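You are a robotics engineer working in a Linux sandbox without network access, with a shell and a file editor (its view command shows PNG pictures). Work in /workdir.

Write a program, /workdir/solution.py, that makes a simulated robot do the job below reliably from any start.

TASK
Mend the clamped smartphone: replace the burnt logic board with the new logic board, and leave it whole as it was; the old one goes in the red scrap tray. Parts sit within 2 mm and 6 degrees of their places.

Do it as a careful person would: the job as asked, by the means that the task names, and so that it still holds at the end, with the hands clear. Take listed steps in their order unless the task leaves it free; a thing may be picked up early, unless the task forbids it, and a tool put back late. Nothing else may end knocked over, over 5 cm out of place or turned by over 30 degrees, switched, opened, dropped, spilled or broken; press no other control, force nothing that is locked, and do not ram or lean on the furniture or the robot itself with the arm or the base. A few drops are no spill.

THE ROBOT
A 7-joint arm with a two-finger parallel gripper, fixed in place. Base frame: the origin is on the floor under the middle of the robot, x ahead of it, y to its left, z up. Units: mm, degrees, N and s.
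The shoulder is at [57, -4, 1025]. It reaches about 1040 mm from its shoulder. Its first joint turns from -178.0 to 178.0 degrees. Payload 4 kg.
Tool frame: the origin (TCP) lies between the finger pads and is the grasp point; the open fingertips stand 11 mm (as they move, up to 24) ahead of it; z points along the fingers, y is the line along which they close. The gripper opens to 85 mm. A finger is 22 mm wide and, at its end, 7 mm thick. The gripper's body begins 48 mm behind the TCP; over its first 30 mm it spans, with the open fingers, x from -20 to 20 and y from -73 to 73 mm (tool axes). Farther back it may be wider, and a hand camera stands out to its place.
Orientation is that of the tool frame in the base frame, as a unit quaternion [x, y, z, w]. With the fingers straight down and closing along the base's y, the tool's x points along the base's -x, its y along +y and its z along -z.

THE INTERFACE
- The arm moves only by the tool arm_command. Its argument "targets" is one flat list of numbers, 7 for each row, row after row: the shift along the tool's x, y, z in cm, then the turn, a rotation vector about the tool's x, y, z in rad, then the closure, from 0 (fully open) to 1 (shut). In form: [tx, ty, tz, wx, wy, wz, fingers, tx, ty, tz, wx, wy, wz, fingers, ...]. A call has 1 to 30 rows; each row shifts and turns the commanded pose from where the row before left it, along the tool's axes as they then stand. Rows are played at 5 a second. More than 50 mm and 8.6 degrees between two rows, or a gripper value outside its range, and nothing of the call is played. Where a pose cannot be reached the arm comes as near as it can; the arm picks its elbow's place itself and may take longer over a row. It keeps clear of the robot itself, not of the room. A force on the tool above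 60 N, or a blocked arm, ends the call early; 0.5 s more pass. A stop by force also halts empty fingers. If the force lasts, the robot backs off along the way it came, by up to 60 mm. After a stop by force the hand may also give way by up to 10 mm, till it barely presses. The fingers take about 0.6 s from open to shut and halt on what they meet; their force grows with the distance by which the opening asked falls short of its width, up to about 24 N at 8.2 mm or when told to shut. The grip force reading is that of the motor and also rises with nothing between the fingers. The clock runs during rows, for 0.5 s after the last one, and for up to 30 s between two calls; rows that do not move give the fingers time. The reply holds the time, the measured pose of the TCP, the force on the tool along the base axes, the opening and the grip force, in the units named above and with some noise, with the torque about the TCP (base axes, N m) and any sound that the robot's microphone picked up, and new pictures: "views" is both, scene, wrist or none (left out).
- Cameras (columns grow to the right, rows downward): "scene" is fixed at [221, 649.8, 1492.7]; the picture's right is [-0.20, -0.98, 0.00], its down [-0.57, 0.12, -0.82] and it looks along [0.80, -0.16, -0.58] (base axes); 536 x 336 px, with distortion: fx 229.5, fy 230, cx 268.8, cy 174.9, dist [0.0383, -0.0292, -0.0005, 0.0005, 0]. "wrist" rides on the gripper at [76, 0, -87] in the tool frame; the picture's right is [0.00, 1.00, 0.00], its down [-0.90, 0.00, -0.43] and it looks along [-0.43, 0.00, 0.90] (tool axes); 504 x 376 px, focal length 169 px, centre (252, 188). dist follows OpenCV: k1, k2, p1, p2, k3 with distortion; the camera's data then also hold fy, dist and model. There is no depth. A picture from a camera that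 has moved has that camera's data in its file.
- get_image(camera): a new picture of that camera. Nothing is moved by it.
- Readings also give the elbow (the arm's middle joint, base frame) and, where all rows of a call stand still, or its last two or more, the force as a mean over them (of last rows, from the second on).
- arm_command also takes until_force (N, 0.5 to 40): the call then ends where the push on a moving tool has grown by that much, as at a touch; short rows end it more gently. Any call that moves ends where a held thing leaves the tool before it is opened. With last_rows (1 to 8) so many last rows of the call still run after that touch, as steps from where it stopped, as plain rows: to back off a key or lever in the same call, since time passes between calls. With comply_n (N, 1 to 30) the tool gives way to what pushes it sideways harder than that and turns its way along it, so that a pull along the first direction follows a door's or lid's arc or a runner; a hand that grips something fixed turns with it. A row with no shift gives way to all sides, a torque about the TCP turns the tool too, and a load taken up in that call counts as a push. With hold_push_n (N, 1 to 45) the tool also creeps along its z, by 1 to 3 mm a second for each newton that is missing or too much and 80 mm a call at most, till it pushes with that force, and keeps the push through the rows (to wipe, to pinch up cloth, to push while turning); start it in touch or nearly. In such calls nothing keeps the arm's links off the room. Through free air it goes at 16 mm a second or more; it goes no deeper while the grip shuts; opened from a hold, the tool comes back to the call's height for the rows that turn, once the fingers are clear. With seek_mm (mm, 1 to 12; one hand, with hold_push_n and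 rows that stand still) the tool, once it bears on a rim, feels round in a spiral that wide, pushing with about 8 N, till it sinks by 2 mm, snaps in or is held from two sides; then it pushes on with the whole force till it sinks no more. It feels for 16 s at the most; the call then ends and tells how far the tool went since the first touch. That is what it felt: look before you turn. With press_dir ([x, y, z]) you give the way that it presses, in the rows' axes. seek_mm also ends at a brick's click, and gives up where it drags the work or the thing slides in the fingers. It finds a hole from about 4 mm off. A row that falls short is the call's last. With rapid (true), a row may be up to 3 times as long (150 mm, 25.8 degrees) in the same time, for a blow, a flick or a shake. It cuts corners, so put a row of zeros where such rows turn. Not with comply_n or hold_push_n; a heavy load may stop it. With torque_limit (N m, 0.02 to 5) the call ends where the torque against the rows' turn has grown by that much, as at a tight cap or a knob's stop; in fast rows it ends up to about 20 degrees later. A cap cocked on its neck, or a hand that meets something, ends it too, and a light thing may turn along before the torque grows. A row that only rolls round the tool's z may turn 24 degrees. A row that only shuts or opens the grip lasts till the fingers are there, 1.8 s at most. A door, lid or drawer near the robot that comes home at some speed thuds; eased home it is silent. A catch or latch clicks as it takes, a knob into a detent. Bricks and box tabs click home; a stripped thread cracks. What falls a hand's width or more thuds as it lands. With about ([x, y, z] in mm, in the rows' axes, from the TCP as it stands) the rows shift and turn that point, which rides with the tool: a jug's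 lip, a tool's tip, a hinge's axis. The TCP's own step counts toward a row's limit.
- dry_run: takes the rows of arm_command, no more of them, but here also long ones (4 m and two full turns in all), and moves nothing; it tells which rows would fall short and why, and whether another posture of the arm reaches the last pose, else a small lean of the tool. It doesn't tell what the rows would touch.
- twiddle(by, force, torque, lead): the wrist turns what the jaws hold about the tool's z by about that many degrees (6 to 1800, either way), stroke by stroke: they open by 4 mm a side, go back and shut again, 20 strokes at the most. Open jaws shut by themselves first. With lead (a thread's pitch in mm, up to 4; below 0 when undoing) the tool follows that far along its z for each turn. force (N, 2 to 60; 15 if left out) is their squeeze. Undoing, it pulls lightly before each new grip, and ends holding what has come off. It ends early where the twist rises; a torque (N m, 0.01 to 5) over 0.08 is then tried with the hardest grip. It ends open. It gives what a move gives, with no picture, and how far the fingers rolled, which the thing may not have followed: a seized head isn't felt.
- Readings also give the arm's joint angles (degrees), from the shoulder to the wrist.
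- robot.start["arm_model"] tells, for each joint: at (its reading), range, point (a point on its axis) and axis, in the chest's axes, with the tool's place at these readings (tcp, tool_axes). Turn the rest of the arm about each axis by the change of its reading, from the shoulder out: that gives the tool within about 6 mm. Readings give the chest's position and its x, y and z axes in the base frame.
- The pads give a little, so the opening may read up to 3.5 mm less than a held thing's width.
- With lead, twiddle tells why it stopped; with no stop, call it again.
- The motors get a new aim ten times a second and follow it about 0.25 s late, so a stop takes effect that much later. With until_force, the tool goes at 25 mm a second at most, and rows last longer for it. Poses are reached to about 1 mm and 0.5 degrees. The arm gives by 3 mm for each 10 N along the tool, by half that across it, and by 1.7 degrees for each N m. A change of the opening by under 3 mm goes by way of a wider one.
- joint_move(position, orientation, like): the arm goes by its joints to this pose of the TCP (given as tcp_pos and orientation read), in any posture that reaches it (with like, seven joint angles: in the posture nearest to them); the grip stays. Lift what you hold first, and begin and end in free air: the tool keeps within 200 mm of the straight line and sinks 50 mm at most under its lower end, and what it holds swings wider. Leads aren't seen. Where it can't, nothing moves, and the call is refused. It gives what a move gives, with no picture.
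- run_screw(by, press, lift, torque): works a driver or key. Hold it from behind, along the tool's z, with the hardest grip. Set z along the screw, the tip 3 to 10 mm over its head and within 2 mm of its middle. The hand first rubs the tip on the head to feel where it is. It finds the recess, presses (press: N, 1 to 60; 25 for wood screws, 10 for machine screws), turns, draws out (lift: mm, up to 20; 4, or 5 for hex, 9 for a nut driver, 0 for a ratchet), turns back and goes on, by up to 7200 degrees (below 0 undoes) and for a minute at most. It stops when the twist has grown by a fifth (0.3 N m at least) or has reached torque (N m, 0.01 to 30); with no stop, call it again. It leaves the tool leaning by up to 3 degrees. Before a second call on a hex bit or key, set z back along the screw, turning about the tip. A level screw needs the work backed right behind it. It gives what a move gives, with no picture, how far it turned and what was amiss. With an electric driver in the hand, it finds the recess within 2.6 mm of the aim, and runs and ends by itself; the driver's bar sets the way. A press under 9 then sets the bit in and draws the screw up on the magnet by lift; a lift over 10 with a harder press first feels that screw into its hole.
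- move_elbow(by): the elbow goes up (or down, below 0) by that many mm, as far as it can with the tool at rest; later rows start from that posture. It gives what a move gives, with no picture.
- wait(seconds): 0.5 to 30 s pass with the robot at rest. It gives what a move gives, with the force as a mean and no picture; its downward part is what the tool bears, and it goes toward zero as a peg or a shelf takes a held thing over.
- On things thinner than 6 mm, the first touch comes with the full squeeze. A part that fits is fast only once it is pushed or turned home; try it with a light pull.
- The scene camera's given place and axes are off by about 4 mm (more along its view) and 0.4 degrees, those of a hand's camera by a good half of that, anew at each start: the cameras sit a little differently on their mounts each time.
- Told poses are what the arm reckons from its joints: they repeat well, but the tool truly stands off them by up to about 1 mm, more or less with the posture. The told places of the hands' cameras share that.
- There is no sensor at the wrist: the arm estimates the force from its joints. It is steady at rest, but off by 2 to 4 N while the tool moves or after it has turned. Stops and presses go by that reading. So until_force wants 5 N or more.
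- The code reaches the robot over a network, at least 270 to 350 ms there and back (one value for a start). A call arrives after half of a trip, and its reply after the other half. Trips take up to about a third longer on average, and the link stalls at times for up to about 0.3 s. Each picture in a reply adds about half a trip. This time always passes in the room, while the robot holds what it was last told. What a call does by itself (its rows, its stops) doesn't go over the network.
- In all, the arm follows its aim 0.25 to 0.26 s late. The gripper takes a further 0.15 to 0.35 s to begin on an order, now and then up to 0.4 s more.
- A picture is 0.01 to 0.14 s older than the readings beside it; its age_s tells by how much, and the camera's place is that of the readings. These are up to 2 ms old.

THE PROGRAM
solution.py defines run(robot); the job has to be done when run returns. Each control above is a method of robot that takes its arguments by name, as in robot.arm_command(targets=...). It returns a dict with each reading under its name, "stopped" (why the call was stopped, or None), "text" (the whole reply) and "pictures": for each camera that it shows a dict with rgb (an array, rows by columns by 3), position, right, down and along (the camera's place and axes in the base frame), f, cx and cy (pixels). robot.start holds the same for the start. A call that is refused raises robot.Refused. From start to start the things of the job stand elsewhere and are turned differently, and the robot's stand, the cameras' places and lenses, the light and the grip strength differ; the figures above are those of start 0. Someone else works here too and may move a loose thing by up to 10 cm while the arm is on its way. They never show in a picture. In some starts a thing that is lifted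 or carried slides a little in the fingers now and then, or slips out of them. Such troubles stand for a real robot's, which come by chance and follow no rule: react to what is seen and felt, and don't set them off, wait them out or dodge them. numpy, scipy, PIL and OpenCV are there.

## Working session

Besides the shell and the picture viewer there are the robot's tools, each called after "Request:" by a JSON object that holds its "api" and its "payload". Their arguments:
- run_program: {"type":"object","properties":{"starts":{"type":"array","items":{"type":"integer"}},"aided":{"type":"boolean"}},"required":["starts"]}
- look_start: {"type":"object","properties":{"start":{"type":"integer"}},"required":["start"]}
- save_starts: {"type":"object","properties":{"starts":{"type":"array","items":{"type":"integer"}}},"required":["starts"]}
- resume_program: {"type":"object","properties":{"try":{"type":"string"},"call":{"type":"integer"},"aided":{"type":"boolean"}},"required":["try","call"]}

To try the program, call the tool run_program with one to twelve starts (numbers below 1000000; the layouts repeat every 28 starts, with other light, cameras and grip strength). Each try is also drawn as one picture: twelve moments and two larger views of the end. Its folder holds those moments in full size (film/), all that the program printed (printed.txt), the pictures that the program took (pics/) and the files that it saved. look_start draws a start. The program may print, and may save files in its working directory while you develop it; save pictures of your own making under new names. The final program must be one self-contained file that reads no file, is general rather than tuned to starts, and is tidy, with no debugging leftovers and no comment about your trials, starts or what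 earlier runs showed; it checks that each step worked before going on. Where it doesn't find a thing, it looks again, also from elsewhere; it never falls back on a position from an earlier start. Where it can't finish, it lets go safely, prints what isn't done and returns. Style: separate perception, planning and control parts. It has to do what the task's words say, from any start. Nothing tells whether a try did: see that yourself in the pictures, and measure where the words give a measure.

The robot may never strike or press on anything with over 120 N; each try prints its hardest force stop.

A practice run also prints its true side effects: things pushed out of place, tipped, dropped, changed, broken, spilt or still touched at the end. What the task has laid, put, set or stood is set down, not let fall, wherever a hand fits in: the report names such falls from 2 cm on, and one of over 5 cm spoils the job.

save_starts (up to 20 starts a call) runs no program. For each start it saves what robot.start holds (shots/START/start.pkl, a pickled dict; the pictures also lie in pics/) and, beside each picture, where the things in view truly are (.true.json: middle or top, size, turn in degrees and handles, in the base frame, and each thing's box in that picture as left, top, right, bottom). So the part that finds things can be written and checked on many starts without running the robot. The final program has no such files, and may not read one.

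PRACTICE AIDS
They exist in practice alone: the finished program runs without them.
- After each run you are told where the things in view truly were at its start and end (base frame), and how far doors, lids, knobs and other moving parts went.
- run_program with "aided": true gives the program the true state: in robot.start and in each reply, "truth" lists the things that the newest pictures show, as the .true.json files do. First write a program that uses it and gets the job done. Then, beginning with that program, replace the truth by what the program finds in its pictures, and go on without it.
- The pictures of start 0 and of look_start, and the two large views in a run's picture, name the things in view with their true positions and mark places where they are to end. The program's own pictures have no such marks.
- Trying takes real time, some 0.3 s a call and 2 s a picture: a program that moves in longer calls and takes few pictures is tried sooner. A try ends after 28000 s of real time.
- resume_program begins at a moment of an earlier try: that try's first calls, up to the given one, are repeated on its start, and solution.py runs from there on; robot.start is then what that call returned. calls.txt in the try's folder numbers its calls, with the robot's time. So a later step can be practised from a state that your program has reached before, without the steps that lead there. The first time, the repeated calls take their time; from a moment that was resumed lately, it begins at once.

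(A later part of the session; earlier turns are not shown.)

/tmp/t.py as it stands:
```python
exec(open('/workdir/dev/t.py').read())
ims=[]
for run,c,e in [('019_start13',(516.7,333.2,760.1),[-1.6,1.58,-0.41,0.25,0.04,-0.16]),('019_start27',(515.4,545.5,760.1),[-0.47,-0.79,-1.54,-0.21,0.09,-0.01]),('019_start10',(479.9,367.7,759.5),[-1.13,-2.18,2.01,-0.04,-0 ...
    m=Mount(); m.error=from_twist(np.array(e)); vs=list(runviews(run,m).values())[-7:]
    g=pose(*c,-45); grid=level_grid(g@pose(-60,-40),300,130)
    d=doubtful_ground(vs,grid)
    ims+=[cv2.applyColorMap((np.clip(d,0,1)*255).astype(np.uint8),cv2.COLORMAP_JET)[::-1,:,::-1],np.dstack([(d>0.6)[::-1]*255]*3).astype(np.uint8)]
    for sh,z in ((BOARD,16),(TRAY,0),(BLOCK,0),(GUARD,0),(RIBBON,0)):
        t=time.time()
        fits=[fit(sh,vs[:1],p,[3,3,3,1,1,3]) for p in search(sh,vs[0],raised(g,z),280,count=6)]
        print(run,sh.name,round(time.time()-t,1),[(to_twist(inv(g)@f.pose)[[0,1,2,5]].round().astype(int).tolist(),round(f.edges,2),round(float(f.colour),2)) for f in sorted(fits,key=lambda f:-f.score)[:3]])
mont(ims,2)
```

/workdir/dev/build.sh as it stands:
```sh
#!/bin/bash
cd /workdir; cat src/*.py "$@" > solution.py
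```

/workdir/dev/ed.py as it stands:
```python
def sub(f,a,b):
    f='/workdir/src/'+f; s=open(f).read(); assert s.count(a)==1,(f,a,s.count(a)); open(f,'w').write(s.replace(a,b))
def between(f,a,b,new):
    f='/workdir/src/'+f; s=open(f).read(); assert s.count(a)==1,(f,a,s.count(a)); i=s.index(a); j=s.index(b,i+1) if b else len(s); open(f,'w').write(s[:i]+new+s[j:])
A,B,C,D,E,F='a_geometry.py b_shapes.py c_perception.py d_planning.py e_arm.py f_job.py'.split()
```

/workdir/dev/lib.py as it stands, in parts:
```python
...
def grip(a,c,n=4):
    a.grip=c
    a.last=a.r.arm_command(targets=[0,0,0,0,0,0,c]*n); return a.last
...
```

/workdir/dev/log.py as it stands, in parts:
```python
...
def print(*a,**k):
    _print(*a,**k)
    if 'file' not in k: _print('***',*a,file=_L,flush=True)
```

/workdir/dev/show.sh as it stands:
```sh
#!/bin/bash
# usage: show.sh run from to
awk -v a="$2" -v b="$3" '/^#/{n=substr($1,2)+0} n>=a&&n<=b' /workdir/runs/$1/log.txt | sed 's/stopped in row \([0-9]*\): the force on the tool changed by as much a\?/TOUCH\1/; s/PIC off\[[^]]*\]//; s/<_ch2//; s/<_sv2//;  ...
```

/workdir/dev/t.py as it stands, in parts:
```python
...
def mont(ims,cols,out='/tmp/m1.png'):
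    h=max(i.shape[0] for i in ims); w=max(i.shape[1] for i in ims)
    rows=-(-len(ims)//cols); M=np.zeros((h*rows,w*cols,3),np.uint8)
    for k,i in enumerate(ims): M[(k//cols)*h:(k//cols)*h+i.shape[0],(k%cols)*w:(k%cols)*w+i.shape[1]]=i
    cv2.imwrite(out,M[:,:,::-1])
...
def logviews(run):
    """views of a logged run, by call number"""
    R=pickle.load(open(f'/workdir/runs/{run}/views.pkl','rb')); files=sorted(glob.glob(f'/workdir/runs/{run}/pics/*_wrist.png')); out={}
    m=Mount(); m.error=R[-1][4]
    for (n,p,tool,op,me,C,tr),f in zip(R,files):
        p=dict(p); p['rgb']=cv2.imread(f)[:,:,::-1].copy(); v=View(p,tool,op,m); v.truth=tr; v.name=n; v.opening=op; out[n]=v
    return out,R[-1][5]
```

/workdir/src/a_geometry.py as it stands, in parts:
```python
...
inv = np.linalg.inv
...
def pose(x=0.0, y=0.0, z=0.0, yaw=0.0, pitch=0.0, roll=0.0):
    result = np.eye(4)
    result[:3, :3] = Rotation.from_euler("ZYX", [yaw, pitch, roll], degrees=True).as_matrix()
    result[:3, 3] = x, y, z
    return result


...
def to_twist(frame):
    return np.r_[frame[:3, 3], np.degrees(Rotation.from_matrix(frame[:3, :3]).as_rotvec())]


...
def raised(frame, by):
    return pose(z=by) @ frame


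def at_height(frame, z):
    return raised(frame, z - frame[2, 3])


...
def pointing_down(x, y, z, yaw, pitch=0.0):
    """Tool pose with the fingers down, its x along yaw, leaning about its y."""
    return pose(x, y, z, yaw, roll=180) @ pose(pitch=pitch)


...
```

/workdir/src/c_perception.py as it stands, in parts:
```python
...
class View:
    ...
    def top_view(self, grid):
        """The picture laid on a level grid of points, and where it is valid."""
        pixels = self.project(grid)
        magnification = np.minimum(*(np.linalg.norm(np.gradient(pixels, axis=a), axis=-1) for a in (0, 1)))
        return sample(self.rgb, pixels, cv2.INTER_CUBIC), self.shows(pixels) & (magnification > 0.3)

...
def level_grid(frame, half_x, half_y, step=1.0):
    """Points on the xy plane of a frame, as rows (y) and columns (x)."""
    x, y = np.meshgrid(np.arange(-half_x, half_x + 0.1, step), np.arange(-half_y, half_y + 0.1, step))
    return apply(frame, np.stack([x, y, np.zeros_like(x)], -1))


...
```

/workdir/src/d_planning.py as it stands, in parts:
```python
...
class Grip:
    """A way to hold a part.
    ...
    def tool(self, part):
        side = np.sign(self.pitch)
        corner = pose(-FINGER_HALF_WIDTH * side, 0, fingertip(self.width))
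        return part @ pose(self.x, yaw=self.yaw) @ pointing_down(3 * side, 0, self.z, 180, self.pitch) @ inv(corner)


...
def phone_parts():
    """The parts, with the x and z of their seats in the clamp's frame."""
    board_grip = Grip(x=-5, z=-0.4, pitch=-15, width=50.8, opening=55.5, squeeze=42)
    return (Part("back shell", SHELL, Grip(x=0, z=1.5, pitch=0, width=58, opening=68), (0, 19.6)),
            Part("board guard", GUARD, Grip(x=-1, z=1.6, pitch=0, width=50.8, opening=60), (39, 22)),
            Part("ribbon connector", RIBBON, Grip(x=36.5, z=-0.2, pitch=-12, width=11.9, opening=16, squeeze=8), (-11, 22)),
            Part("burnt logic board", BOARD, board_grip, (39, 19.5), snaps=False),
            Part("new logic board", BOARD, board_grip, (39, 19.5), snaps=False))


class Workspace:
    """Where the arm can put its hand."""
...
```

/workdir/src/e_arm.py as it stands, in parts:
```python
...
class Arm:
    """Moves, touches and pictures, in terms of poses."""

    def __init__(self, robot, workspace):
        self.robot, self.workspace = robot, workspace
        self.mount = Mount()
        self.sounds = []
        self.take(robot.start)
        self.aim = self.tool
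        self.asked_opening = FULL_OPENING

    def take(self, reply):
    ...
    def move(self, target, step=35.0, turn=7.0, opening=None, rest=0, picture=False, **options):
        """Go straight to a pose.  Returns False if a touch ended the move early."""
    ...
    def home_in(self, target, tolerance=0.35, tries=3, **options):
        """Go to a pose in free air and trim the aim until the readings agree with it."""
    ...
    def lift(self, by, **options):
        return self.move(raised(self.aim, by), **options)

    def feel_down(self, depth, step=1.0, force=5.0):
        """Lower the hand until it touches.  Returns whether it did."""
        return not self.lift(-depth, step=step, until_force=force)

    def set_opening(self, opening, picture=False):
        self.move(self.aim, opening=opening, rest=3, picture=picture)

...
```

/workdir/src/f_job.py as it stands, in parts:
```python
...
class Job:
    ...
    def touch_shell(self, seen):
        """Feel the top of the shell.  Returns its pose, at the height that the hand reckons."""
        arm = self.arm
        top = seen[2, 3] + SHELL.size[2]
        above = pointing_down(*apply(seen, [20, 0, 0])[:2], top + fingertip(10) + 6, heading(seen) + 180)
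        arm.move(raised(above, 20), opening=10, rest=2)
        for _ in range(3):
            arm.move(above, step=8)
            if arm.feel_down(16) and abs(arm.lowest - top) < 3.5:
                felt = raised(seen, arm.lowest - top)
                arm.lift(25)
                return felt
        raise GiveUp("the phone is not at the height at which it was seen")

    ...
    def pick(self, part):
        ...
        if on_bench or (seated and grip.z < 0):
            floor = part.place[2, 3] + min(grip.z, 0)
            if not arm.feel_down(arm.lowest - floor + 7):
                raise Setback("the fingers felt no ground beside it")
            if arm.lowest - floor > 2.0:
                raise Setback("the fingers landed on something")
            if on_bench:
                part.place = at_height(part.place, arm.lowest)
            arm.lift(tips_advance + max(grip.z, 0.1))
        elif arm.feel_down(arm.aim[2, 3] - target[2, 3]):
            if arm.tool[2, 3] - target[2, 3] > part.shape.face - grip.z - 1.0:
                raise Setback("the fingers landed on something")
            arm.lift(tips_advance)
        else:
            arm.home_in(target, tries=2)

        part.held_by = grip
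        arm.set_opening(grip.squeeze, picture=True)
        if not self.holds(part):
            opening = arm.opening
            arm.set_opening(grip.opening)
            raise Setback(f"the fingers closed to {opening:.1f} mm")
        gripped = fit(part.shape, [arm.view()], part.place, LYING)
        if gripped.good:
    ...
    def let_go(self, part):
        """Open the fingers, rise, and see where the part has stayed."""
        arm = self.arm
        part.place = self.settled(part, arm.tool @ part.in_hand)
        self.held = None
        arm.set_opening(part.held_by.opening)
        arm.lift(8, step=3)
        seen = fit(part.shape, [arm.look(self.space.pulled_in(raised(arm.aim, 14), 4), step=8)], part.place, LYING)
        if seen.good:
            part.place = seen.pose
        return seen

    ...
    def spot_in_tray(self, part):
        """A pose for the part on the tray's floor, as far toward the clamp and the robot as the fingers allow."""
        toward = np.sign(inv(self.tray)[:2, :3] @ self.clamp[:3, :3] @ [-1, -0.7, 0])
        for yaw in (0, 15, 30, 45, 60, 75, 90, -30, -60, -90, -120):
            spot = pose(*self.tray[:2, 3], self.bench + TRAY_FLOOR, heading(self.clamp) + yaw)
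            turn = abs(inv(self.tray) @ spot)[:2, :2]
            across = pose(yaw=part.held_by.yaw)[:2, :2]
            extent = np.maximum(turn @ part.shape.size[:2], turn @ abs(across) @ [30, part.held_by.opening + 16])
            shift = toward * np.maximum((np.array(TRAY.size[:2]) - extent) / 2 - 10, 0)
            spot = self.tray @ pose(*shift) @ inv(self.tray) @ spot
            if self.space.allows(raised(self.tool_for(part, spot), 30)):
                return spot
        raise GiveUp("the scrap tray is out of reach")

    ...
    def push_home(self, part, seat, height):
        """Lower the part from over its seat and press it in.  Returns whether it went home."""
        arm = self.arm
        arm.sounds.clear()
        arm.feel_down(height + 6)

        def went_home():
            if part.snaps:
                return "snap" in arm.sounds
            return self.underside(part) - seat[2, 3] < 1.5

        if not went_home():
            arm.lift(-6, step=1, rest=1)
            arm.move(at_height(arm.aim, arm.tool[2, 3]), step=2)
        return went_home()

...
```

Request:
{"api": "run_program", "payload": {"starts": [1,2,3,4,22,27], "aided": true}}

```text
start 1: the program ran to its end; ended at 381 s after 205 calls; force stops 0; side effects: none; picture: runs/022_start1/film.png
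truly, at the start (base frame, mm): new logic board middle [391.0, 672.0, 779.0], turned -47.0 degrees; back shell middle [481.0, 509.0, 784.0], turned -45.0 degrees; red scrap tray top [592.0, 377.0, 764.0], turned -45.0 degrees
truly, at the end (base frame, mm): back shell middle [481.0, 509.0, 784.0], turned -45.0 degrees; burnt logic board middle [570.0, 382.0, 767.0], turned -45.0 degrees; red scrap tray top [589.0, 376.0, 764.0], turned -45.0 degrees; ribbed rest middle [563.0, 564.0, 768.0], turned -45.0 degrees; red scrap tray middle [589.0, 376.0, 769.0], turned -45.0 degrees; data cable USB plug middle [520.0, 688.0, 764.0], turned -45.0 degrees; small block rest middle [391.0, 672.0, 768.0], turned -47.0 degrees; soldering iron cord middle [593.0, 667.0, 765.0]; soldering iron middle [761.0, 599.0, 785.0], turned 45.0 degrees; soldering station middle [581.0, 778.0, 783.0], turned -45.0 degrees; sim tray middle [507.0, 784.0, 761.0], turned -124.0 degrees; iron rest middle [753.0, 591.0, 776.0], turned -45.0 degrees; stencil pouch middle [536.0, 834.0, 761.0], turned -134.0 degrees; blue repair board middle [829.0, 509.0, 765.0], turned -36.0 degrees; parts tray middle [484.0, 883.0, 770.0], turned -132.0 degrees; soldering tile middle [855.0, 488.0, 761.0], turned -45.0 degrees
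truly, parts that move: tweezer leg turns from 0 (shut) to 3 (open) degrees: -0 at the start, -0 to -0 on the way, -0 at the end; soldering station dial turns from 0 (shut) to 140 (open) degrees: 0 at the start, 0 to 0 on the way, 0 at the end
done: take the back shell off
board guard: the fingers closed to 0.0 mm
board guard: the fingers closed to 0.0 mm
done: take the board guard off
done: take the ribbon connector off
done: put the burnt logic board in the scrap tray
done: fit the new logic board
done: fit the ribbon connector
done: fit the board guard
done: fit the back shell

start 2: the program ran to its end; ended at 373 s after 192 calls; force stops 0; side effects: none; picture: runs/022_start2/film.png
truly, at the start (base frame, mm): new logic board middle [415.0, 658.0, 779.0], turned -58.0 degrees; back shell middle [516.0, 474.0, 784.0], turned -45.0 degrees; red scrap tray top [627.0, 342.0, 764.0], turned -45.0 degrees
truly, at the end (base frame, mm): back shell middle [516.0, 474.0, 784.0], turned -45.0 degrees; burnt logic board middle [608.0, 348.0, 767.0], turned -45.0 degrees; red scrap tray top [626.0, 341.0, 764.0], turned -44.0 degrees; ribbed rest middle [599.0, 528.0, 768.0], turned -45.0 degrees; red scrap tray middle [626.0, 341.0, 769.0], turned -44.0 degrees; data cable USB plug middle [555.0, 653.0, 764.0], turned -45.0 degrees; soldering iron cord middle [629.0, 632.0, 765.0]; small block rest middle [415.0, 658.0, 768.0], turned -58.0 degrees; soldering iron middle [796.0, 563.0, 785.0], turned 45.0 degrees; soldering station middle [617.0, 742.0, 783.0], turned -45.0 degrees; sim tray middle [542.0, 749.0, 761.0], turned -124.0 degrees; iron rest middle [788.0, 555.0, 776.0], turned -45.0 degrees; soldering station dial middle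 [577.0, 778.0, 780.0], turned to 0.0 degrees (shut 0.0, open 140.0); stencil pouch middle [572.0, 799.0, 761.0], turned -134.0 degrees; gasket card middle [514.0, 815.0, 769.0], turned -132.0 degrees; connector strip middle [490.0, 814.0, 766.0], turned -42.0 degrees
truly, parts that move: soldering station dial turns from 0 (shut) to 140 (open) degrees: 0 at the start, 0 to 0 on the way, 0 at the end
done: take the back shell off
done: take the board guard off
done: take the ribbon connector off
done: put the burnt logic board in the scrap tray
done: fit the new logic board
done: fit the ribbon connector
done: fit the board guard
done: fit the back shell

start 3: the program ran to its end; ended at 397 s after 216 calls; force stops 0; side effects: none; picture: runs/022_start3/film.png
truly, at the start (base frame, mm): new logic board middle [494.0, 513.0, 779.0], turned -46.0 degrees; back shell middle [551.0, 368.0, 784.0], turned -45.0 degrees; red scrap tray top [662.0, 236.0, 764.0], turned -45.0 degrees; small block rest middle [494.0, 513.0, 768.0], turned -46.0 degrees
truly, at the end (base frame, mm): back shell middle [551.0, 368.0, 784.0], turned -45.0 degrees; burnt logic board middle [640.0, 239.0, 767.0], turned -45.0 degrees; red scrap tray top [659.0, 233.0, 764.0], turned -44.0 degrees; ribbed rest middle [634.0, 422.0, 768.0], turned -45.0 degrees; small block rest middle [494.0, 513.0, 768.0], turned -46.0 degrees; red scrap tray middle [659.0, 233.0, 769.0], turned -44.0 degrees; data cable USB plug middle [590.0, 547.0, 764.0], turned -45.0 degrees; soldering iron cord middle [664.0, 526.0, 765.0]; soldering iron middle [831.0, 457.0, 785.0], turned 45.0 degrees; soldering station middle [652.0, 636.0, 783.0], turned -45.0 degrees; sim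 tray middle [578.0, 643.0, 761.0], turned -124.0 degrees; iron rest middle [824.0, 449.0, 776.0], turned -45.0 degrees; soldering station dial middle [613.0, 672.0, 780.0], turned to 0.0 degrees (shut 0.0, open 140.0); stencil pouch middle [607.0, 693.0, 761.0], turned -134.0 degrees; gasket card middle [549.0, 709.0, 769.0], turned -132.0 degrees; connector strip middle [525.0, 708.0, 766.0], turned -42.0 degrees
truly, parts that move: soldering station dial turns from 0 (shut) to 140 (open) degrees: 0 at the start, 0 to 0 on the way, 0 at the end
done: take the back shell off
board guard: the fingers closed to 0.0 mm
board guard: it slipped out of the fingers
board guard: the fingers closed to 0.0 mm
done: take the board guard off
done: take the ribbon connector off
done: put the burnt logic board in the scrap tray
done: fit the new logic board
done: fit the ribbon connector
done: fit the board guard
done: fit the back shell

start 4: the program ran to its end; ended at 331 s after 177 calls; force stops 0; side effects: none; picture: runs/022_start4/film.png
truly, at the start (base frame, mm): new logic board middle [410.0, 509.0, 779.0], turned -57.0 degrees; back shell middle [551.0, 368.0, 784.0], turned -45.0 degrees; red scrap tray top [662.0, 236.0, 764.0], turned -45.0 degrees; red scrap tray middle [662.0, 236.0, 769.0], turned -45.0 degrees
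truly, at the end (base frame, mm): back shell middle [551.0, 368.0, 784.0], turned -45.0 degrees; burnt logic board middle [644.0, 242.0, 767.0], turned -45.0 degrees; red scrap tray top [662.0, 236.0, 764.0], turned -45.0 degrees; ribbed rest middle [634.0, 422.0, 768.0], turned -45.0 degrees; red scrap tray middle [662.0, 236.0, 769.0], turned -45.0 degrees; data cable USB plug middle [590.0, 547.0, 764.0], turned -45.0 degrees; soldering iron cord middle [664.0, 526.0, 765.0]; small block rest middle [410.0, 509.0, 768.0], turned -57.0 degrees; soldering iron middle [831.0, 457.0, 785.0], turned 45.0 degrees; soldering station middle [652.0, 636.0, 783.0], turned -45.0 degrees; sim tray middle [578.0, 643.0, 761.0], turned -124.0 degrees; iron rest middle [824.0, 449.0, 776.0], turned -45.0 degrees; soldering station dial middle [613.0, 672.0, 780.0], turned to 0.0 degrees (shut 0.0, open 140.0); stencil pouch middle [607.0, 693.0, 761.0], turned -134.0 degrees; blue repair board middle [900.0, 367.0, 765.0], turned -36.0 degrees; parts tray middle [555.0, 742.0, 770.0], turned -132.0 degrees
truly, parts that move: tweezer leg turns from 0 (shut) to 3 (open) degrees: -0 at the start, -0 to -0 on the way, -0 at the end; soldering station dial turns from 0 (shut) to 140 (open) degrees: 0 at the start, 0 to 0 on the way, 0 at the end
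done: take the back shell off
done: take the board guard off
done: take the ribbon connector off
done: put the burnt logic board in the scrap tray
done: fit the new logic board
done: fit the ribbon connector
done: fit the board guard
done: fit the back shell

start 22: the program ran to its end; ended at 392 s after 209 calls; force stops 0; side effects: none; picture: runs/022_start22/film.png
truly, at the start (base frame, mm): new logic board middle [365.0, 707.0, 779.0], turned -29.0 degrees; back shell middle [445.0, 545.0, 784.0], turned -45.0 degrees; red scrap tray top [556.0, 412.0, 764.0], turned -45.0 degrees; red scrap tray middle [556.0, 412.0, 769.0], turned -45.0 degrees; ribbed rest middle [528.0, 599.0, 768.0], turned -45.0 degrees
truly, at the end (base frame, mm): back shell middle [445.0, 545.0, 784.0], turned -45.0 degrees; burnt logic board middle [535.0, 416.0, 767.0], turned -45.0 degrees; red scrap tray top [552.0, 410.0, 764.0], turned -44.0 degrees; ribbed rest middle [528.0, 599.0, 768.0], turned -45.0 degrees; red scrap tray middle [552.0, 410.0, 769.0], turned -44.0 degrees; small block rest middle [365.0, 707.0, 768.0], turned -29.0 degrees; data cable USB plug middle [484.0, 723.0, 764.0], turned -45.0 degrees; soldering iron cord middle [558.0, 702.0, 765.0]; soldering iron middle [725.0, 634.0, 785.0], turned 45.0 degrees; soldering station middle [546.0, 813.0, 783.0], turned -45.0 degrees; sim tray middle [472.0, 820.0, 761.0], turned -124.0 degrees; iron rest middle [717.0, 626.0, 776.0], turned -45.0 degrees; soldering station dial middle [507.0, 849.0, 780.0], turned to 0.0 degrees (shut 0.0, open 140.0); stencil pouch middle [501.0, 869.0, 761.0], turned -134.0 degrees; gasket card middle [443.0, 886.0, 769.0], turned -132.0 degrees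; connector strip middle [419.0, 885.0, 766.0], turned -42.0 degrees
truly, parts that move: soldering station dial turns from 0 (shut) to 140 (open) degrees: 0 at the start, 0 to 0 on the way, 0 at the end
done: take the back shell off
board guard: the fingers closed to 0.0 mm
done: take the board guard off
done: take the ribbon connector off
done: put the burnt logic board in the scrap tray
done: fit the new logic board
done: fit the ribbon connector
done: fit the board guard
done: fit the back shell

start 27: the program ran to its end; ended at 93 s after 33 calls; force stops 0; side effects: none; picture: runs/022_start27/film.png
truly, at the start (base frame, mm): new logic board middle [358.0, 651.0, 779.0], turned -41.0 degrees; back shell middle [516.0, 545.0, 784.0], turned -45.0 degrees; red scrap tray top [627.0, 412.0, 764.0], turned -45.0 degrees
truly, at the end (base frame, mm): new logic board middle [358.0, 651.0, 779.0], turned -41.0 degrees; ribbon connector middle [508.0, 552.0, 784.0], turned -45.0 degrees; board guard middle [544.0, 517.0, 784.0], turned -45.0 degrees; back shell middle [455.0, 483.0, 764.0], turned -45.0 degrees; burnt logic board middle [544.0, 517.0, 782.0], turned -45.0 degrees; red scrap tray top [627.0, 412.0, 764.0], turned -45.0 degrees; ribbed rest middle [599.0, 599.0, 768.0], turned -45.0 degrees; red scrap tray middle [627.0, 412.0, 769.0], turned -45.0 degrees; small block rest middle [358.0, 651.0, 768.0], turned -41.0 degrees; data cable USB plug middle [555.0, 723.0, 764.0], turned -45.0 degrees; soldering iron cord middle [629.0, 702.0, 765.0]; soldering iron middle [796.0, 634.0, 785.0], turned 45.0 degrees; soldering station middle [617.0, 813.0, 783.0], turned -45.0 degrees; iron rest middle [788.0, 626.0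, 776.0], turned -45.0 degrees; blue repair board middle [865.0, 544.0, 765.0], turned -36.0 degrees
stopped: there is no free spot on the bench for the back shell
not done: take the back shell off; take the board guard off; take the ribbon connector off; put the burnt logic board in the scrap tray; fit the new logic board; fit the ribbon connector; fit the board guard; fit the back shell
```

```bash
cd /workdir && grep -n "\*\*\*\|mount" runs/022_start1/log.txt runs/022_start3/log.txt runs/022_start22/log.txt | grep -v done; dev/show.sh 022_start3 34 78 | grep -v "fit.*check_hold" | cut -c1-130; dev/show.sh 022_start27 24 33 | cut -c1-130
```

```text
runs/022_start1/log.txt:46:      mount [2.3, -2.18, 2.33, -0.08, 0.16, -0.14] clamp [480.6 509.4 759.2  -0.    0.  -45. ]
runs/022_start1/log.txt:89:*** board guard: the fingers closed to 0.0 mm
runs/022_start1/log.txt:100:*** board guard: the fingers closed to 0.0 mm
runs/022_start3/log.txt:49:      mount [-2.28, -0.03, 0.63, 0.04, 0.04, -0.12] clamp [551.  368.6 759.4   0.   -0.  -44.9]
runs/022_start3/log.txt:92:*** board guard: the fingers closed to 0.0 mm
runs/022_start3/log.txt:116:*** board guard: it slipped out of the fingers
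runs/022_start3/log.txt:145:*** board guard: the fingers closed to 0.0 mm
runs/022_start22/log.txt:44:      mount [2.38, -0.37, 1.79, 0.11, 0.06, 0.09] clamp [445.8 544.4 759.3  -0.   -0.  -45.1]
runs/022_start22/log.txt:82:*** board guard: the fingers closed to 0.0 mm
#34 t89.3 rise<sight tip[-179.8 -39 ] low45.0 y180 p-0.3 w68.1 F[0 -1 -1] 
#35 t91.5 sight<pick tip[38.3 1 ] low49.2 y180 p0.0 w60.0 F[-1 0 -1] 
#36 t92.7 sight<pick tip[38.4 1.2] low45.7 y180 p-0.3 w60.0 F[0 -1 0] 
 fit guard sight<pick n1 [39.2 0.6 22 0 0 0.1] d[0.2 0.6 0 0 0 0.1] e0.94 c1.00 s1.00
#37 t94.3 home_in<pick tip[38.6 1.2] low27.5 y180 p-0.3 w60.0 F[0 0 0] 
#38 t95.3 home_in<pick tip[38.2 1.3] low27.9 y-180 p0.3 w60.0 F[0 0 0] 
#39 t96.4 home_in<pick tip[38.7 0.9] low27.2 y-180 p-0.2 w60.0 F[0 0 0] 
#40 t97.4 home_in<pick tip[38 1] low27.9 y-180 p-0.1 w60.0 F[0 0 0] 
#41 t98.5 feel_down<pick tip[38.5 0 ] low25.6 y-180 p-0.1 w60.0 F[-1 1 0] 
#42 t99.5 home_in<pick tip[38.3 0.1] low25.9 y-180 p-0.1 w60.0 F[-1 1 0] 
#43 t100.5 home_in<pick tip[38.3 0.1] low25.8 y-180 p-0.1 w60.0 F[0 1 0] 
#44 t101.5 home_in<pick tip[37.5 1.1] low25.9 y180 p-0.1 w60.0 F[0 0 0] 
#45 t104.3 set_opening<pick tip[37.5 1.8] low25.6 y180 p0.1 w0.0 F[-1 -2 8] 
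#46 t107.1 set_opening<pick tip[37.3 2 ] low30.3 y180 p0.1 w60.5 F[0 -1 0] 
*** board guard: the fingers closed to 0.0 mm
#47 t108.3 rise<recover tip[37.4 0.9] low50.2 y180 p0.1 w60.5 F[0 0 0] 
#48 t109.5 sight<pick tip[37.1 0.9] low45.3 y180 p0.1 w60.5 F[1 0 1] 
 fit guard sight<pick n1 [39.4 0 22 0 0 0.3] d[0.2 -0.6 0 0 0 0.2] e0.95 c1.00 s1.00
#49 t111.0 home_in<pick tip[37.7 0.1] low27.0 y-180 p0.0 w60.5 F[1 0 2] 
#50 t112.0 home_in<pick tip[37.6 0.3] low27.4 y-180 p0.1 w60.5 F[0 0 1] 
#51 t113.0 home_in<pick tip[38.5 0.3] low27.5 y-180 p0.1 w60.5 F[1 0 1] 
#52 t114.0 home_in<pick tip[38.6 0.2] low27.5 y-180 p0.1 w60.5 F[1 0 0] 
#53 t115.2 feel_down<pick tip[38.6 0.3] low25.5 y-180 p0.1 w60.5 F[0 0 1] 
#54 t116.2 home_in<pick tip[38.7 0.4] low25.6 y-180 p0.1 w60.5 F[0 0 1] 
#55 t117.2 home_in<pick tip[39 -0.7] low25.7 y-180 p0.1 w60.5 F[0 0 0] 
#56 t118.1 home_in<pick tip[37.6 0.4] low25.8 y-180 p0.1 w60.5 F[-1 0 0] 
#57 t120.1 set_opening<pick tip[37.7 -0.3] low23.6 y-180 p-0.4 w50.8 F[0 0 0] 
 fit guard pick<transfer n1 [39.2 0.2 22 0 0 0.5] d[-0.2 0.2 0 0 0 0.2] e0.97 c1.00 s0.89
#58 t122.3 pick<transfer tip[37.6 0.2] low32.5 y-180 p-0.4 w50.8 F[0 0 -1] ['heard: pop']
#59 t123.5 carry<pick tip[37.7 0.5] low37.8 y-180 p-0.4 w50.8 F[0 1 0] TRUE[580.0, 341.0, 799.0] -45.0 0
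 in hand vs nominal [0.6 0.5 -0.1 0 0.5 0.1]
#60 t127.6 carry<park tip[-226.2 39.9] low36.9 y180 p-0.4 w50.8 F[0 1 0] TRUE[421.0, 555.0, 798.0] -46.0 0
 in hand vs nominal [0.7 0.5 -0.2 0 0.6 0 ]
#61 t130.4 feel_down<lower_onto tip[-224.8 40.5] low16.5 y180 p-0.3 w0.0 F[0 0 -2] stopped in row 10: the held thing left the tool
*** board guard: it slipped out of the fingers
#62 t131.8 rise<recover tip[-225.2 40.8] low53.7 y180 p-0.3 w0.0 F[0 0 -1] 
#63 t133.2 sight<pick tip[-224.6 41 ] low22.9 y180 p-0.3 w60.5 F[-1 0 0] 
 fit guard sight<pick n1 [-226.5 40.2 0 0 0 8.2] d[-3.4 -0.9 0 0 0 8.5] e0.32 c0.84 s1.00
#64 t135.0 rise<look_for tip[-225.2 41.5] low70.8 y180 p-0.3 w60.5 F[0 0 -1] 
#65 t138.6 look_from<look_for tip[-199.9 -73.4] low73.6 y102 p25.0 w85.1 F[1 0 0] 
 fit guard look_for<sight n1 [-226.4 33.5 -2.4 -0.1 -0.6 9.6] d[0 1.5 -2.4 -0.1 -0.6 -0.1] e0.95 c1.00 s1.00
 fit guard look_for<sight n1 [-216 22.6 -1 -2.3 1.6 -78.8] d[0.4 0 -1 -2.6 -0.1 -3.5] e0.58 c0.61 s1.00
 fit guard look_for<sight n1 [-226.1 32.6 -0.3 -1.3 -0.7 9.6] d[-0.2 4.7 -12.3 -1.3 -0.6 -0.1] e0.94 c1.00 s1.00
 fit guard look_for<sight n1 [-142 59.5 17 1.8 -0.6 4.6] d[-1.1 -3.1 5 1.8 -0.6 4.9] e0.55 c0.76 s1.00
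 fit guard look_for<sight n1 [-153.7 50.2 18.7 1.9 -8.2 89 ] d[-3.4 2.7 6.7 -4 -6.5 -0.6] e0.59 c0.44 s1.00
 fit guard look_for<sight n1 [-145.9 53.7 26.8 -1.5 4.1 3.8] d[-1.1 -1.8 2.8 -1.3 4.1 -0.8] e0.67 c0.75 s1.00
 fit guard look_for<sight n1 [-225.9 31.2 2.8 -3.1 -0.5 9.8] d[-0.3 8.4 -21.2 -3.2 -0.2 0.1] e0.92 c1.00 s1.00
 fit guard look_for<sight n1 [-156.4 46.4 26 3 -2.1 89.3] d[-0.2 0.4 2 0.5 -3.3 -0.3] e0.59 c0.43 s1.00
#66 t142.2 look_from<look_for tip[-156.9 -33.4] low71.3 y102 p0.1 w85.1 F[1 -1 0] 
 fit guard look_for<sight n2 [-225.6 32.3 -0.8 -0.6 -3.2 9.8] d[0.6 -1.3 1.7 -0.7 -2.5 0.3] e0.92 c1.00 s1.00
 fit guard look_for<sight n2 [-225.6 32.3 -0.7 -0.7 -3.3 9.9] d[0.5 -0.4 -0.4 0.4 -2.6 0.3] e0.92 c1.00 s1.00
 fit guard look_for<sight n2 [-225.6 32.3 -0.7 -0.7 -3.3 9.9] d[0.5 1.2 -3.5 2.2 -3 0 ] e0.93 c1.00 s1.00
#67 t145.9 sight<pick tip[-227 31.9] low49.0 y-170 p-0.5 w60.5 F[0 -1 -1] 
#68 t147.1 sight<pick tip[-226.6 32.1] low23.2 y-170 p-0.5 w60.5 F[-1 1 -1] 
 fit guard sight<pick n1 [-225.7 32.5 0 0 0 9.7] d[-0.1 0.2 0 0 0 -0.2] e0.95 c1.00 s1.00
#69 t148.7 home_in<pick tip[-227 32.5] low5.2 y-170 p-0.5 w60.5 F[0 0 0] 
#70 t149.7 home_in<pick tip[-226.7 32.6] low5.8 y-171 p-0.0 w60.5 F[0 1 -1] 
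#71 t150.7 home_in<pick tip[-226.5 32.7] low6.0 y-170 p-0.0 w60.5 F[0 1 0] 
#72 t151.7 home_in<pick tip[-226.5 32.7] low5.9 y-170 p-0.0 w60.5 F[0 2 0] 
#73 t154.6 feel_down<pick tip[-226.7 32.4] low0.9 y-170 p-0.1 w60.5 F[-1 -2 0] TOUCH10 
#74 t155.5 pick<transfer tip[-226.6 31.5] low4.3 y-170 p-0.0 w60.5 F[-1 -2 -1] 
#75 t158.1 set_opening<pick tip[-227 32.6] low3.4 y-170 p-0.0 w0.0 F[-2 -2 5] 
#76 t161.1 set_opening<pick tip[-227 32.7] low8.4 y-170 p0.0 w60.0 F[0 -2 0] 
*** board guard: the fingers closed to 0.0 mm
#77 t162.7 rise<recover tip[-227 31.5] low51.1 y-170 p-0.0 w60.0 F[-1 -2 -2] 
#78 t163.9 sight<pick tip[-226 31.8] low23.5 y-171 p0.0 w60.0 F[-1 -1 0] 
 fit guard sight<pick n1 [-225.9 33 0.9 0 0 10 ] d[-0.1 0.5 0 0 0 0.3] e0.92 c1.00 s1.00
#24 t72.5 set_opening<pick tip[0.2 -0.5] low21.3 y180 p0.0 w58.0 F[-2 -3 1] 
 fit shell pick<transfer n1 [0.3 0 19.6 0 0 -0.1] d[0.1 0 0 0 0 0 ] e0.99 c0.95 s0.65
#25 t74.6 pick<transfer tip[0 0.1] low30.0 y180 p-0.1 w58.0 F[-1 0 0] ['heard: pop']
#26 t75.8 carry<pick tip[-0.2 0.5] low36.9 y180 p-0.2 w58.0 F[0 -3 2] TRUE[516.0, 546.0, 800.0] -45.0 0
 fit shell check_hold n1 [-0.3 1.1 35.2 0.1 -0.2 -0.2] d[-0.1 0.1 -0.1 0 0.1 0 ] e1.00 c0.95 s0.65
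 fit shell check_hold n1 [-0.3 1.2 35 -0.1 -0.3 -0.2] d[0 0.2 -0.3 -0.2 -0.1 -0.1] e1.00 c0.95 s0.65
 in hand vs nominal [-0.1 0.7 -0.2 0.2 0 0 ]
#27 t78.1 carry<park tip[1.5 -86.9] low37.4 y180 p-0.1 w58.0 F[-1 -1 1] TRUE[456.0, 483.0, 800.0] -45.0 0
 fit shell check_hold n1 [1.4 -86.2 35.6 0.2 -0.1 -0.2] d[0 0 0 0 0 0.2] e0.97 c0.95 s0.65
 fit shell check_hold n1 [1.4 -86.2 35.6 -0.1 -0.1 -0.2] d[0 0 0 -0.3 0 0.2] e0.97 c0.95 s0.65
 in hand vs nominal [-0.1 0.7 -0.3 0.2 0.1 0.2]
#28 t81.0 feel_down<lower_onto tip[1.2 -86.4] low19.2 y180 p-0.1 w58.0 F[0 -1 0] TOUCH10 
#29 t82.3 rise<park tip[0.8 -87.1] low35.8 y180 p-0.1 w58.0 F[-2 0 -1] 
*** stopped: there is no free spot on the bench for the back shell
*** not done: take the back shell off; take the board guard off; take the ribbon connector off; put the burnt logic board in the s
#30 t87.3 feel_down<withdraw tip[0.8 -86.6] low1.8 y180 p-0.0 w58.0 F[1 0 4] TOUCH19 
#31 t89.3 set_opening<withdraw tip[0.8 -86.6] low4.4 y180 p-0.0 w68.0 F[0 -1 3] 
#32 t91.3 withdraw<run tip[0.5 -86.3] low114.3 y180 p-0.0 w68.0 F[0 2 0] 
#33 t93.1 set_opening<withdraw tip[0.9 -86 ] low120.2 y180 p-0.0 w84.8 F[0 0 -1] 
```

```bash
cd /workdir && grep -n "PIC" runs/022_start4/log.txt | grep "sight\|carry<install" | cut -c1-80 | head -12; cat > /tmp/a.py <<'E'
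exec(open('/workdir/dev/t.py').read())
V,C=logviews('022_start4')
def top(v,z):
    g=level_grid(C@pose(35,0,z),36,36,0.14); im=v.top_view(g)[0][::-1].copy()
    for x in range(0,71,10):
        c=int((x+1)/0.14); cv2.line(im,(c,0),(c,12),(255,255,0)); cv2.putText(im,str(x),(c-6,24),0,0.4,(255,255,0))
    for y in range(-30,31,10):
        r=int((36-y)/0.14); cv2.line(im,(0,r),(12,r),(255,255,0)); cv2.putText(im,str(y),(14,r+4),0,0.4,(255,255,0))
    return im
L=open('/workdir/runs/022_start4/log.txt').read().splitlines()
s=[int(l.split()[0][1:]) for l in L if 'PIC' in l and 'sight<' in l]; c=[int(l.split()[0][1:]) for l in L if 'PIC' in l and 'carry<pick' in l]
print(s,c)
mont([top(V[s[1]],23),top(V[s[3]],23),top(V[c[3]],23)],3)
E
python3 /tmp/a.py
```

```text
45:#16 t56.6 sight<pick tip[-0.6 -0.9] low43.9 y-180 p-0.3 w68.0 F[-2  0 -1]   P
75:#36 t90.1 sight<pick tip[37.2 -0.2] low45.4 y180 p0.0 w60.1 F[-1 -1  0]   PIC
105:#56 t125.4 sight<pick tip[33.6 -0.7] low41.7 y-180 p-12.0 w16.4 F[1 1 0]   P
133:#74 t158.0 sight<pick tip[41.2 -0.3] low40.2 y-180 p-15.0 w55.6 F[ 0 -1  0] 
160:#90 t189.2 sight<pick tip[-196.8    0.1] low34.8 y168 p-15.3 w55.2 F[0 1 2] 
177:#102 t208.5 carry<install tip[43. -1.] low33.9 y-180 p-14.5 w50.8 F[-1  0  0
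197:#114 t226.3 sight<pick tip[-82.7 -77.6] low20.3 y180 p-11.8 w15.5 F[1 2 1]  
212:#124 t243.3 carry<install tip[34.  -0.7] low36.1 y179 p-11.9 w12.0 F[ 0 -2  
231:#135 t260.8 sight<pick tip[-114.2   87.8] low23.0 y180 p-0.1 w60.1 F[-2  2  
246:#145 t278.6 carry<install tip[38.3  0.1] low37.4 y180 p0.2 w50.8 F[ 1 -1 -1]
265:#156 t295.1 sight<pick tip[ -0.3 -85.4] low24.5 y180 p0.2 w68.5 F[1 0 0]   P
280:#166 t312.6 carry<install tip[-0.4  0.2] low36.6 y180 p-0.5 w58.0 F[1 0 1]  
[16, 36, 56, 74, 90, 114, 135, 156] [27, 47, 65, 81, 101, 123, 144, 165]
```

View /tmp/m1.png

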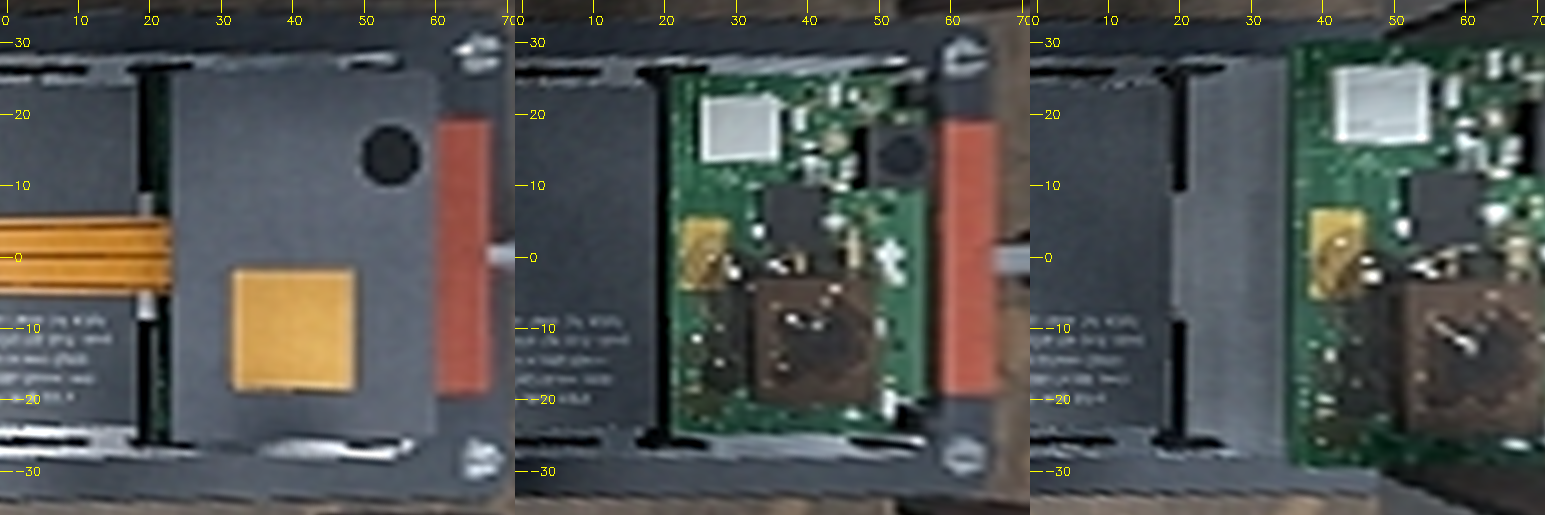

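```bash
cd /workdir && cat > dev/x1.py <<'E'

def run(robot):
    space=Workspace(robot.start); arm=Arm(robot,space)
    base=pointing_down(581,410,860,135,-12)
    arm.move(raised(base,120)); arm.move(raised(base,10))
    rng=np.random.default_rng(1); res={}
    def err(T): 
        e=to_twist(inv(T@pose(z=22))@arm.tool@pose(z=22)); return e
    def chain(poses):
        rows=[]; a=arm.aim
        for b in poses:
            t=to_twist(inv(a)@b); rows+= [*(t[:3]/10),*np.radians(t[3:]),0.0]; a=b
        arm.take(robot.arm_command(targets=[float(v) for v in rows])); arm.aim=a
    for k in range(10):
        T=pose(*rng.uniform(-8,8,2))@base
        for mode in ('home','again','diag','dither'):
            arm.move(pose(*rng.uniform(-10,10,2),20)@T)
            n=0
            if mode=='home':
                arm.home_in(raised(T,7)); arm.lift(-7,step=1)
                res.setdefault(mode,[]).append(err(T)); continue
            aim=raised(T,3)
            for i in range(3):
                if mode=='dither':
                    d=np.array([1,1,1.]); chain([pose(*(d*a))@aim for a in (3,3,-2,-2,1.3,1.3,-0.7,-0.7,0.3,0)])
                else:
                    off=np.array([0,0,7.]) if mode=='again' else np.array([1.5,-1.5,7])
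                    chain([pose(*(off*a))@aim for a in (1,1,0.8,0.6,0.4,0.2,0)])
                e=inv(arm.tool)@raised(T,3); tw=err(raised(T,3))
                res.setdefault(mode+str(i),[]).append(tw)
                if i<2: aim=aim@e
            arm.lift(-3,step=1); res.setdefault(mode,[]).append(err(T))
    np.set_printoptions(suppress=True,precision=2)
    for m,v in res.items(): v=np.array(v); print(m,'mean',v.mean(0),'sd',v.std(0),'max',abs(v).max(0)[:3])
E
dev/build.sh dev/x1.py
```

```text
(no output)
```

Request:
{"api": "run_program", "payload": {"starts": [0], "aided": true}}

```text
start 0: the program ran to its end; ended at 381 s after 212 calls; force stops 0; side effects: none; picture: runs/023_start0/film.png
truly, at the start (base frame, mm): new logic board middle [463.0, 555.0, 779.0], turned -60.0 degrees; back shell middle [551.0, 439.0, 784.0], turned -45.0 degrees; red scrap tray top [662.0, 306.0, 764.0], turned -45.0 degrees
truly, at the end (base frame, mm): new logic board middle [463.0, 555.0, 779.0], turned -60.0 degrees; back shell middle [551.0, 439.0, 784.0], turned -45.0 degrees; red scrap tray top [662.0, 306.0, 764.0], turned -45.0 degrees; ribbed rest middle [634.0, 493.0, 768.0], turned -45.0 degrees; red scrap tray middle [662.0, 306.0, 769.0], turned -45.0 degrees; small block rest middle [463.0, 555.0, 768.0], turned -60.0 degrees; soldering iron cord middle [664.0, 596.0, 765.0]; data cable USB plug middle [590.0, 617.0, 764.0], turned -45.0 degrees; soldering iron middle [831.0, 528.0, 785.0], turned 45.0 degrees; iron rest middle [824.0, 520.0, 776.0], turned -45.0 degrees; soldering station middle [652.0, 707.0, 783.0], turned -45.0 degrees; sim tray middle [578.0, 714.0, 761.0], turned -124.0 degrees; blue repair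 board middle [900.0, 438.0, 765.0], turned -36.0 degrees; soldering station dial middle [613.0, 743.0, 780.0], turned to 0.0 degrees (shut 0.0, open 140.0); soldering tile middle [926.0, 418.0, 761.0], turned -45.0 degrees; stencil pouch middle [607.0, 763.0, 761.0], turned -134.0 degrees
truly, parts that move: soldering station dial turns from 0 (shut) to 140 (open) degrees: 0 at the start, 0 to 0 on the way, 0 at the end
home mean [ 0.03  0.25  0.37  0.01 -0.05 -0.04] sd [0.32 0.31 0.36 0.11 0.1  0.06] max [0.72 0.68 0.99]
again0 mean [-0.09  0.13  0.6   0.03 -0.03 -0.05] sd [0.39 0.33 0.21 0.15 0.12 0.09] max [0.68 0.96 0.84]
again1 mean [ 0.25  0.12  0.03 -0.02  0.02  0.03] sd [0.35 0.32 0.49 0.14 0.14 0.15] max [0.78 0.6  0.88]
again2 mean [-0.2  -0.13  0.28 -0.06 -0.04  0.02] sd [0.3  0.24 0.45 0.21 0.15 0.18] max [0.68 0.5  0.89]
again mean [-0.13  0.02  0.23 -0.07 -0.04  0.02] sd [0.31 0.25 0.47 0.19 0.16 0.18] max [0.62 0.57 0.84]
diag0 mean [-0.08 -0.05  1.07  0.01 -0.06 -0.02] sd [0.42 0.28 0.34 0.11 0.16 0.09] max [0.86 0.45 1.61]
diag1 mean [-0.07  0.12  0.16  0.03 -0.02  0.01] sd [0.45 0.3  0.5  0.17 0.15 0.17] max [0.75 0.46 0.83]
diag2 mean [ 0.09 -0.09 -0.17 -0.07  0.05  0.03] sd [0.38 0.32 0.32 0.22 0.17 0.16] max [0.7  0.72 0.73]
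diag mean [ 0.14 -0.02  0.09 -0.07  0.05  0.02] sd [0.33 0.3  0.37 0.22 0.16 0.16] max [0.7  0.5  0.61]
dither0 mean [ 0.02  0.11  1.23  0.01 -0.02 -0.05] sd [0.28 0.26 0.32 0.08 0.11 0.08] max [0.44 0.55 1.63]
dither1 mean [-0.04  0.03 -0.05  0.03  0.02  0.  ] sd [0.26 0.16 0.27 0.1  0.12 0.11] max [0.43 0.28 0.45]
dither2 mean [-0.04  0.13  0.03 -0.09 -0.05  0.03] sd [0.28 0.3  0.25 0.18 0.12 0.22] max [0.47 0.66 0.5 ]
dither mean [-0.04  0.23  0.33 -0.07 -0.05  0.03] sd [0.29 0.34 0.29 0.19 0.12 0.21] max [0.44 0.94 0.72]
```

```bash
cd /workdir && python3 - <<'E'
exec(open('/workdir/dev/ed.py').read())
between(E,'    def feel_down(','    def set_opening(','''    def feel_down(self, depth, step=1.0):
        """Lower the hand until it bears lightly on something.  Returns whether it does.

        The force reading alone can deceive, so a touch counts only if the hand
        then fails to follow a further short step.
        """
        goal = self.aim[2, 3] - depth
        while self.aim[2, 3] > goal + 0.1:
            if self.move(at_height(self.aim, goal), step=step, until_force=5):
                break
            stopped_at = self.tool[2, 3]
            self.lift(-self.PRESS, step=1, rest=1)
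            if stopped_at - self.tool[2, 3] < self.PRESS / 2:
                return True
        return False

    def ease(self, by=0.0):
        """Take the pressure off after a touch, and rise by so much more."""
        self.move(at_height(self.aim, self.tool[2, 3] + by), step=2)

''')
sub(E,'''    """Moves, touches and pictures, in terms of poses."""
''','''    """Moves, touches and pictures, in terms of poses."""
    PRESS = 3.0
''')
sub(D,'Grip(x=-1, z=1.6, pitch=0, width=50.8, opening=60)','Grip(x=-4, z=0.4, pitch=-6, width=50.8, opening=58, squeeze=42)')
sub(F,'''                felt = raised(seen, arm.lowest - top)
                arm.lift(25)
''','''                felt = raised(seen, arm.lowest - top)
                arm.ease()
                arm.lift(25)
''')
sub(F,'''            arm.lift(tips_advance + max(grip.z, 0.1))
''','''            arm.ease(tips_advance + max(grip.z, 0.0))
''')
sub(F,'''            arm.lift(tips_advance)
        else:
            arm.home_in(target, tries=2)
''','''            arm.ease(tips_advance)
        elif abs(arm.tool[2, 3] - target[2, 3]) > 0.5:
            arm.home_in(target, tolerance=0.6)
''')
sub(F,'''        arm.set_opening(part.held_by.opening)
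        arm.lift(8, step=3)
''','''        arm.ease()
        arm.set_opening(part.held_by.opening)
        arm.lift(8, step=3)
''')
sub(F,'''            arm.lift(-6, step=1, rest=1)
            arm.move(at_height(arm.aim, arm.tool[2, 3]), step=2)
''','''            arm.lift(-3, step=1, rest=1)
        arm.ease()
''')
sub(F,'- extent) / 2 - 10, 0)','- extent) / 2 - 16, 0)')
E
dev/build.sh dev/log.py; grep -n "def push_home" -A18 src/f_job.py
```

```text
385:    def push_home(self, part, seat, height):
386-        """Lower the part from over its seat and press it in.  Returns whether it went home."""
387-        arm = self.arm
388-        arm.sounds.clear()
389-        arm.feel_down(height + 6)
390-
391-        def went_home():
392-            if part.snaps:
393-                return "snap" in arm.sounds
394-            return self.underside(part) - seat[2, 3] < 1.5
395-
396-        if not went_home():
397-            arm.lift(-3, step=1, rest=1)
398-        arm.ease()
399-        return went_home()
400-
401-    # ---- Ending -------------------------------------------------------------
402-
403-    def withdraw(self):
```

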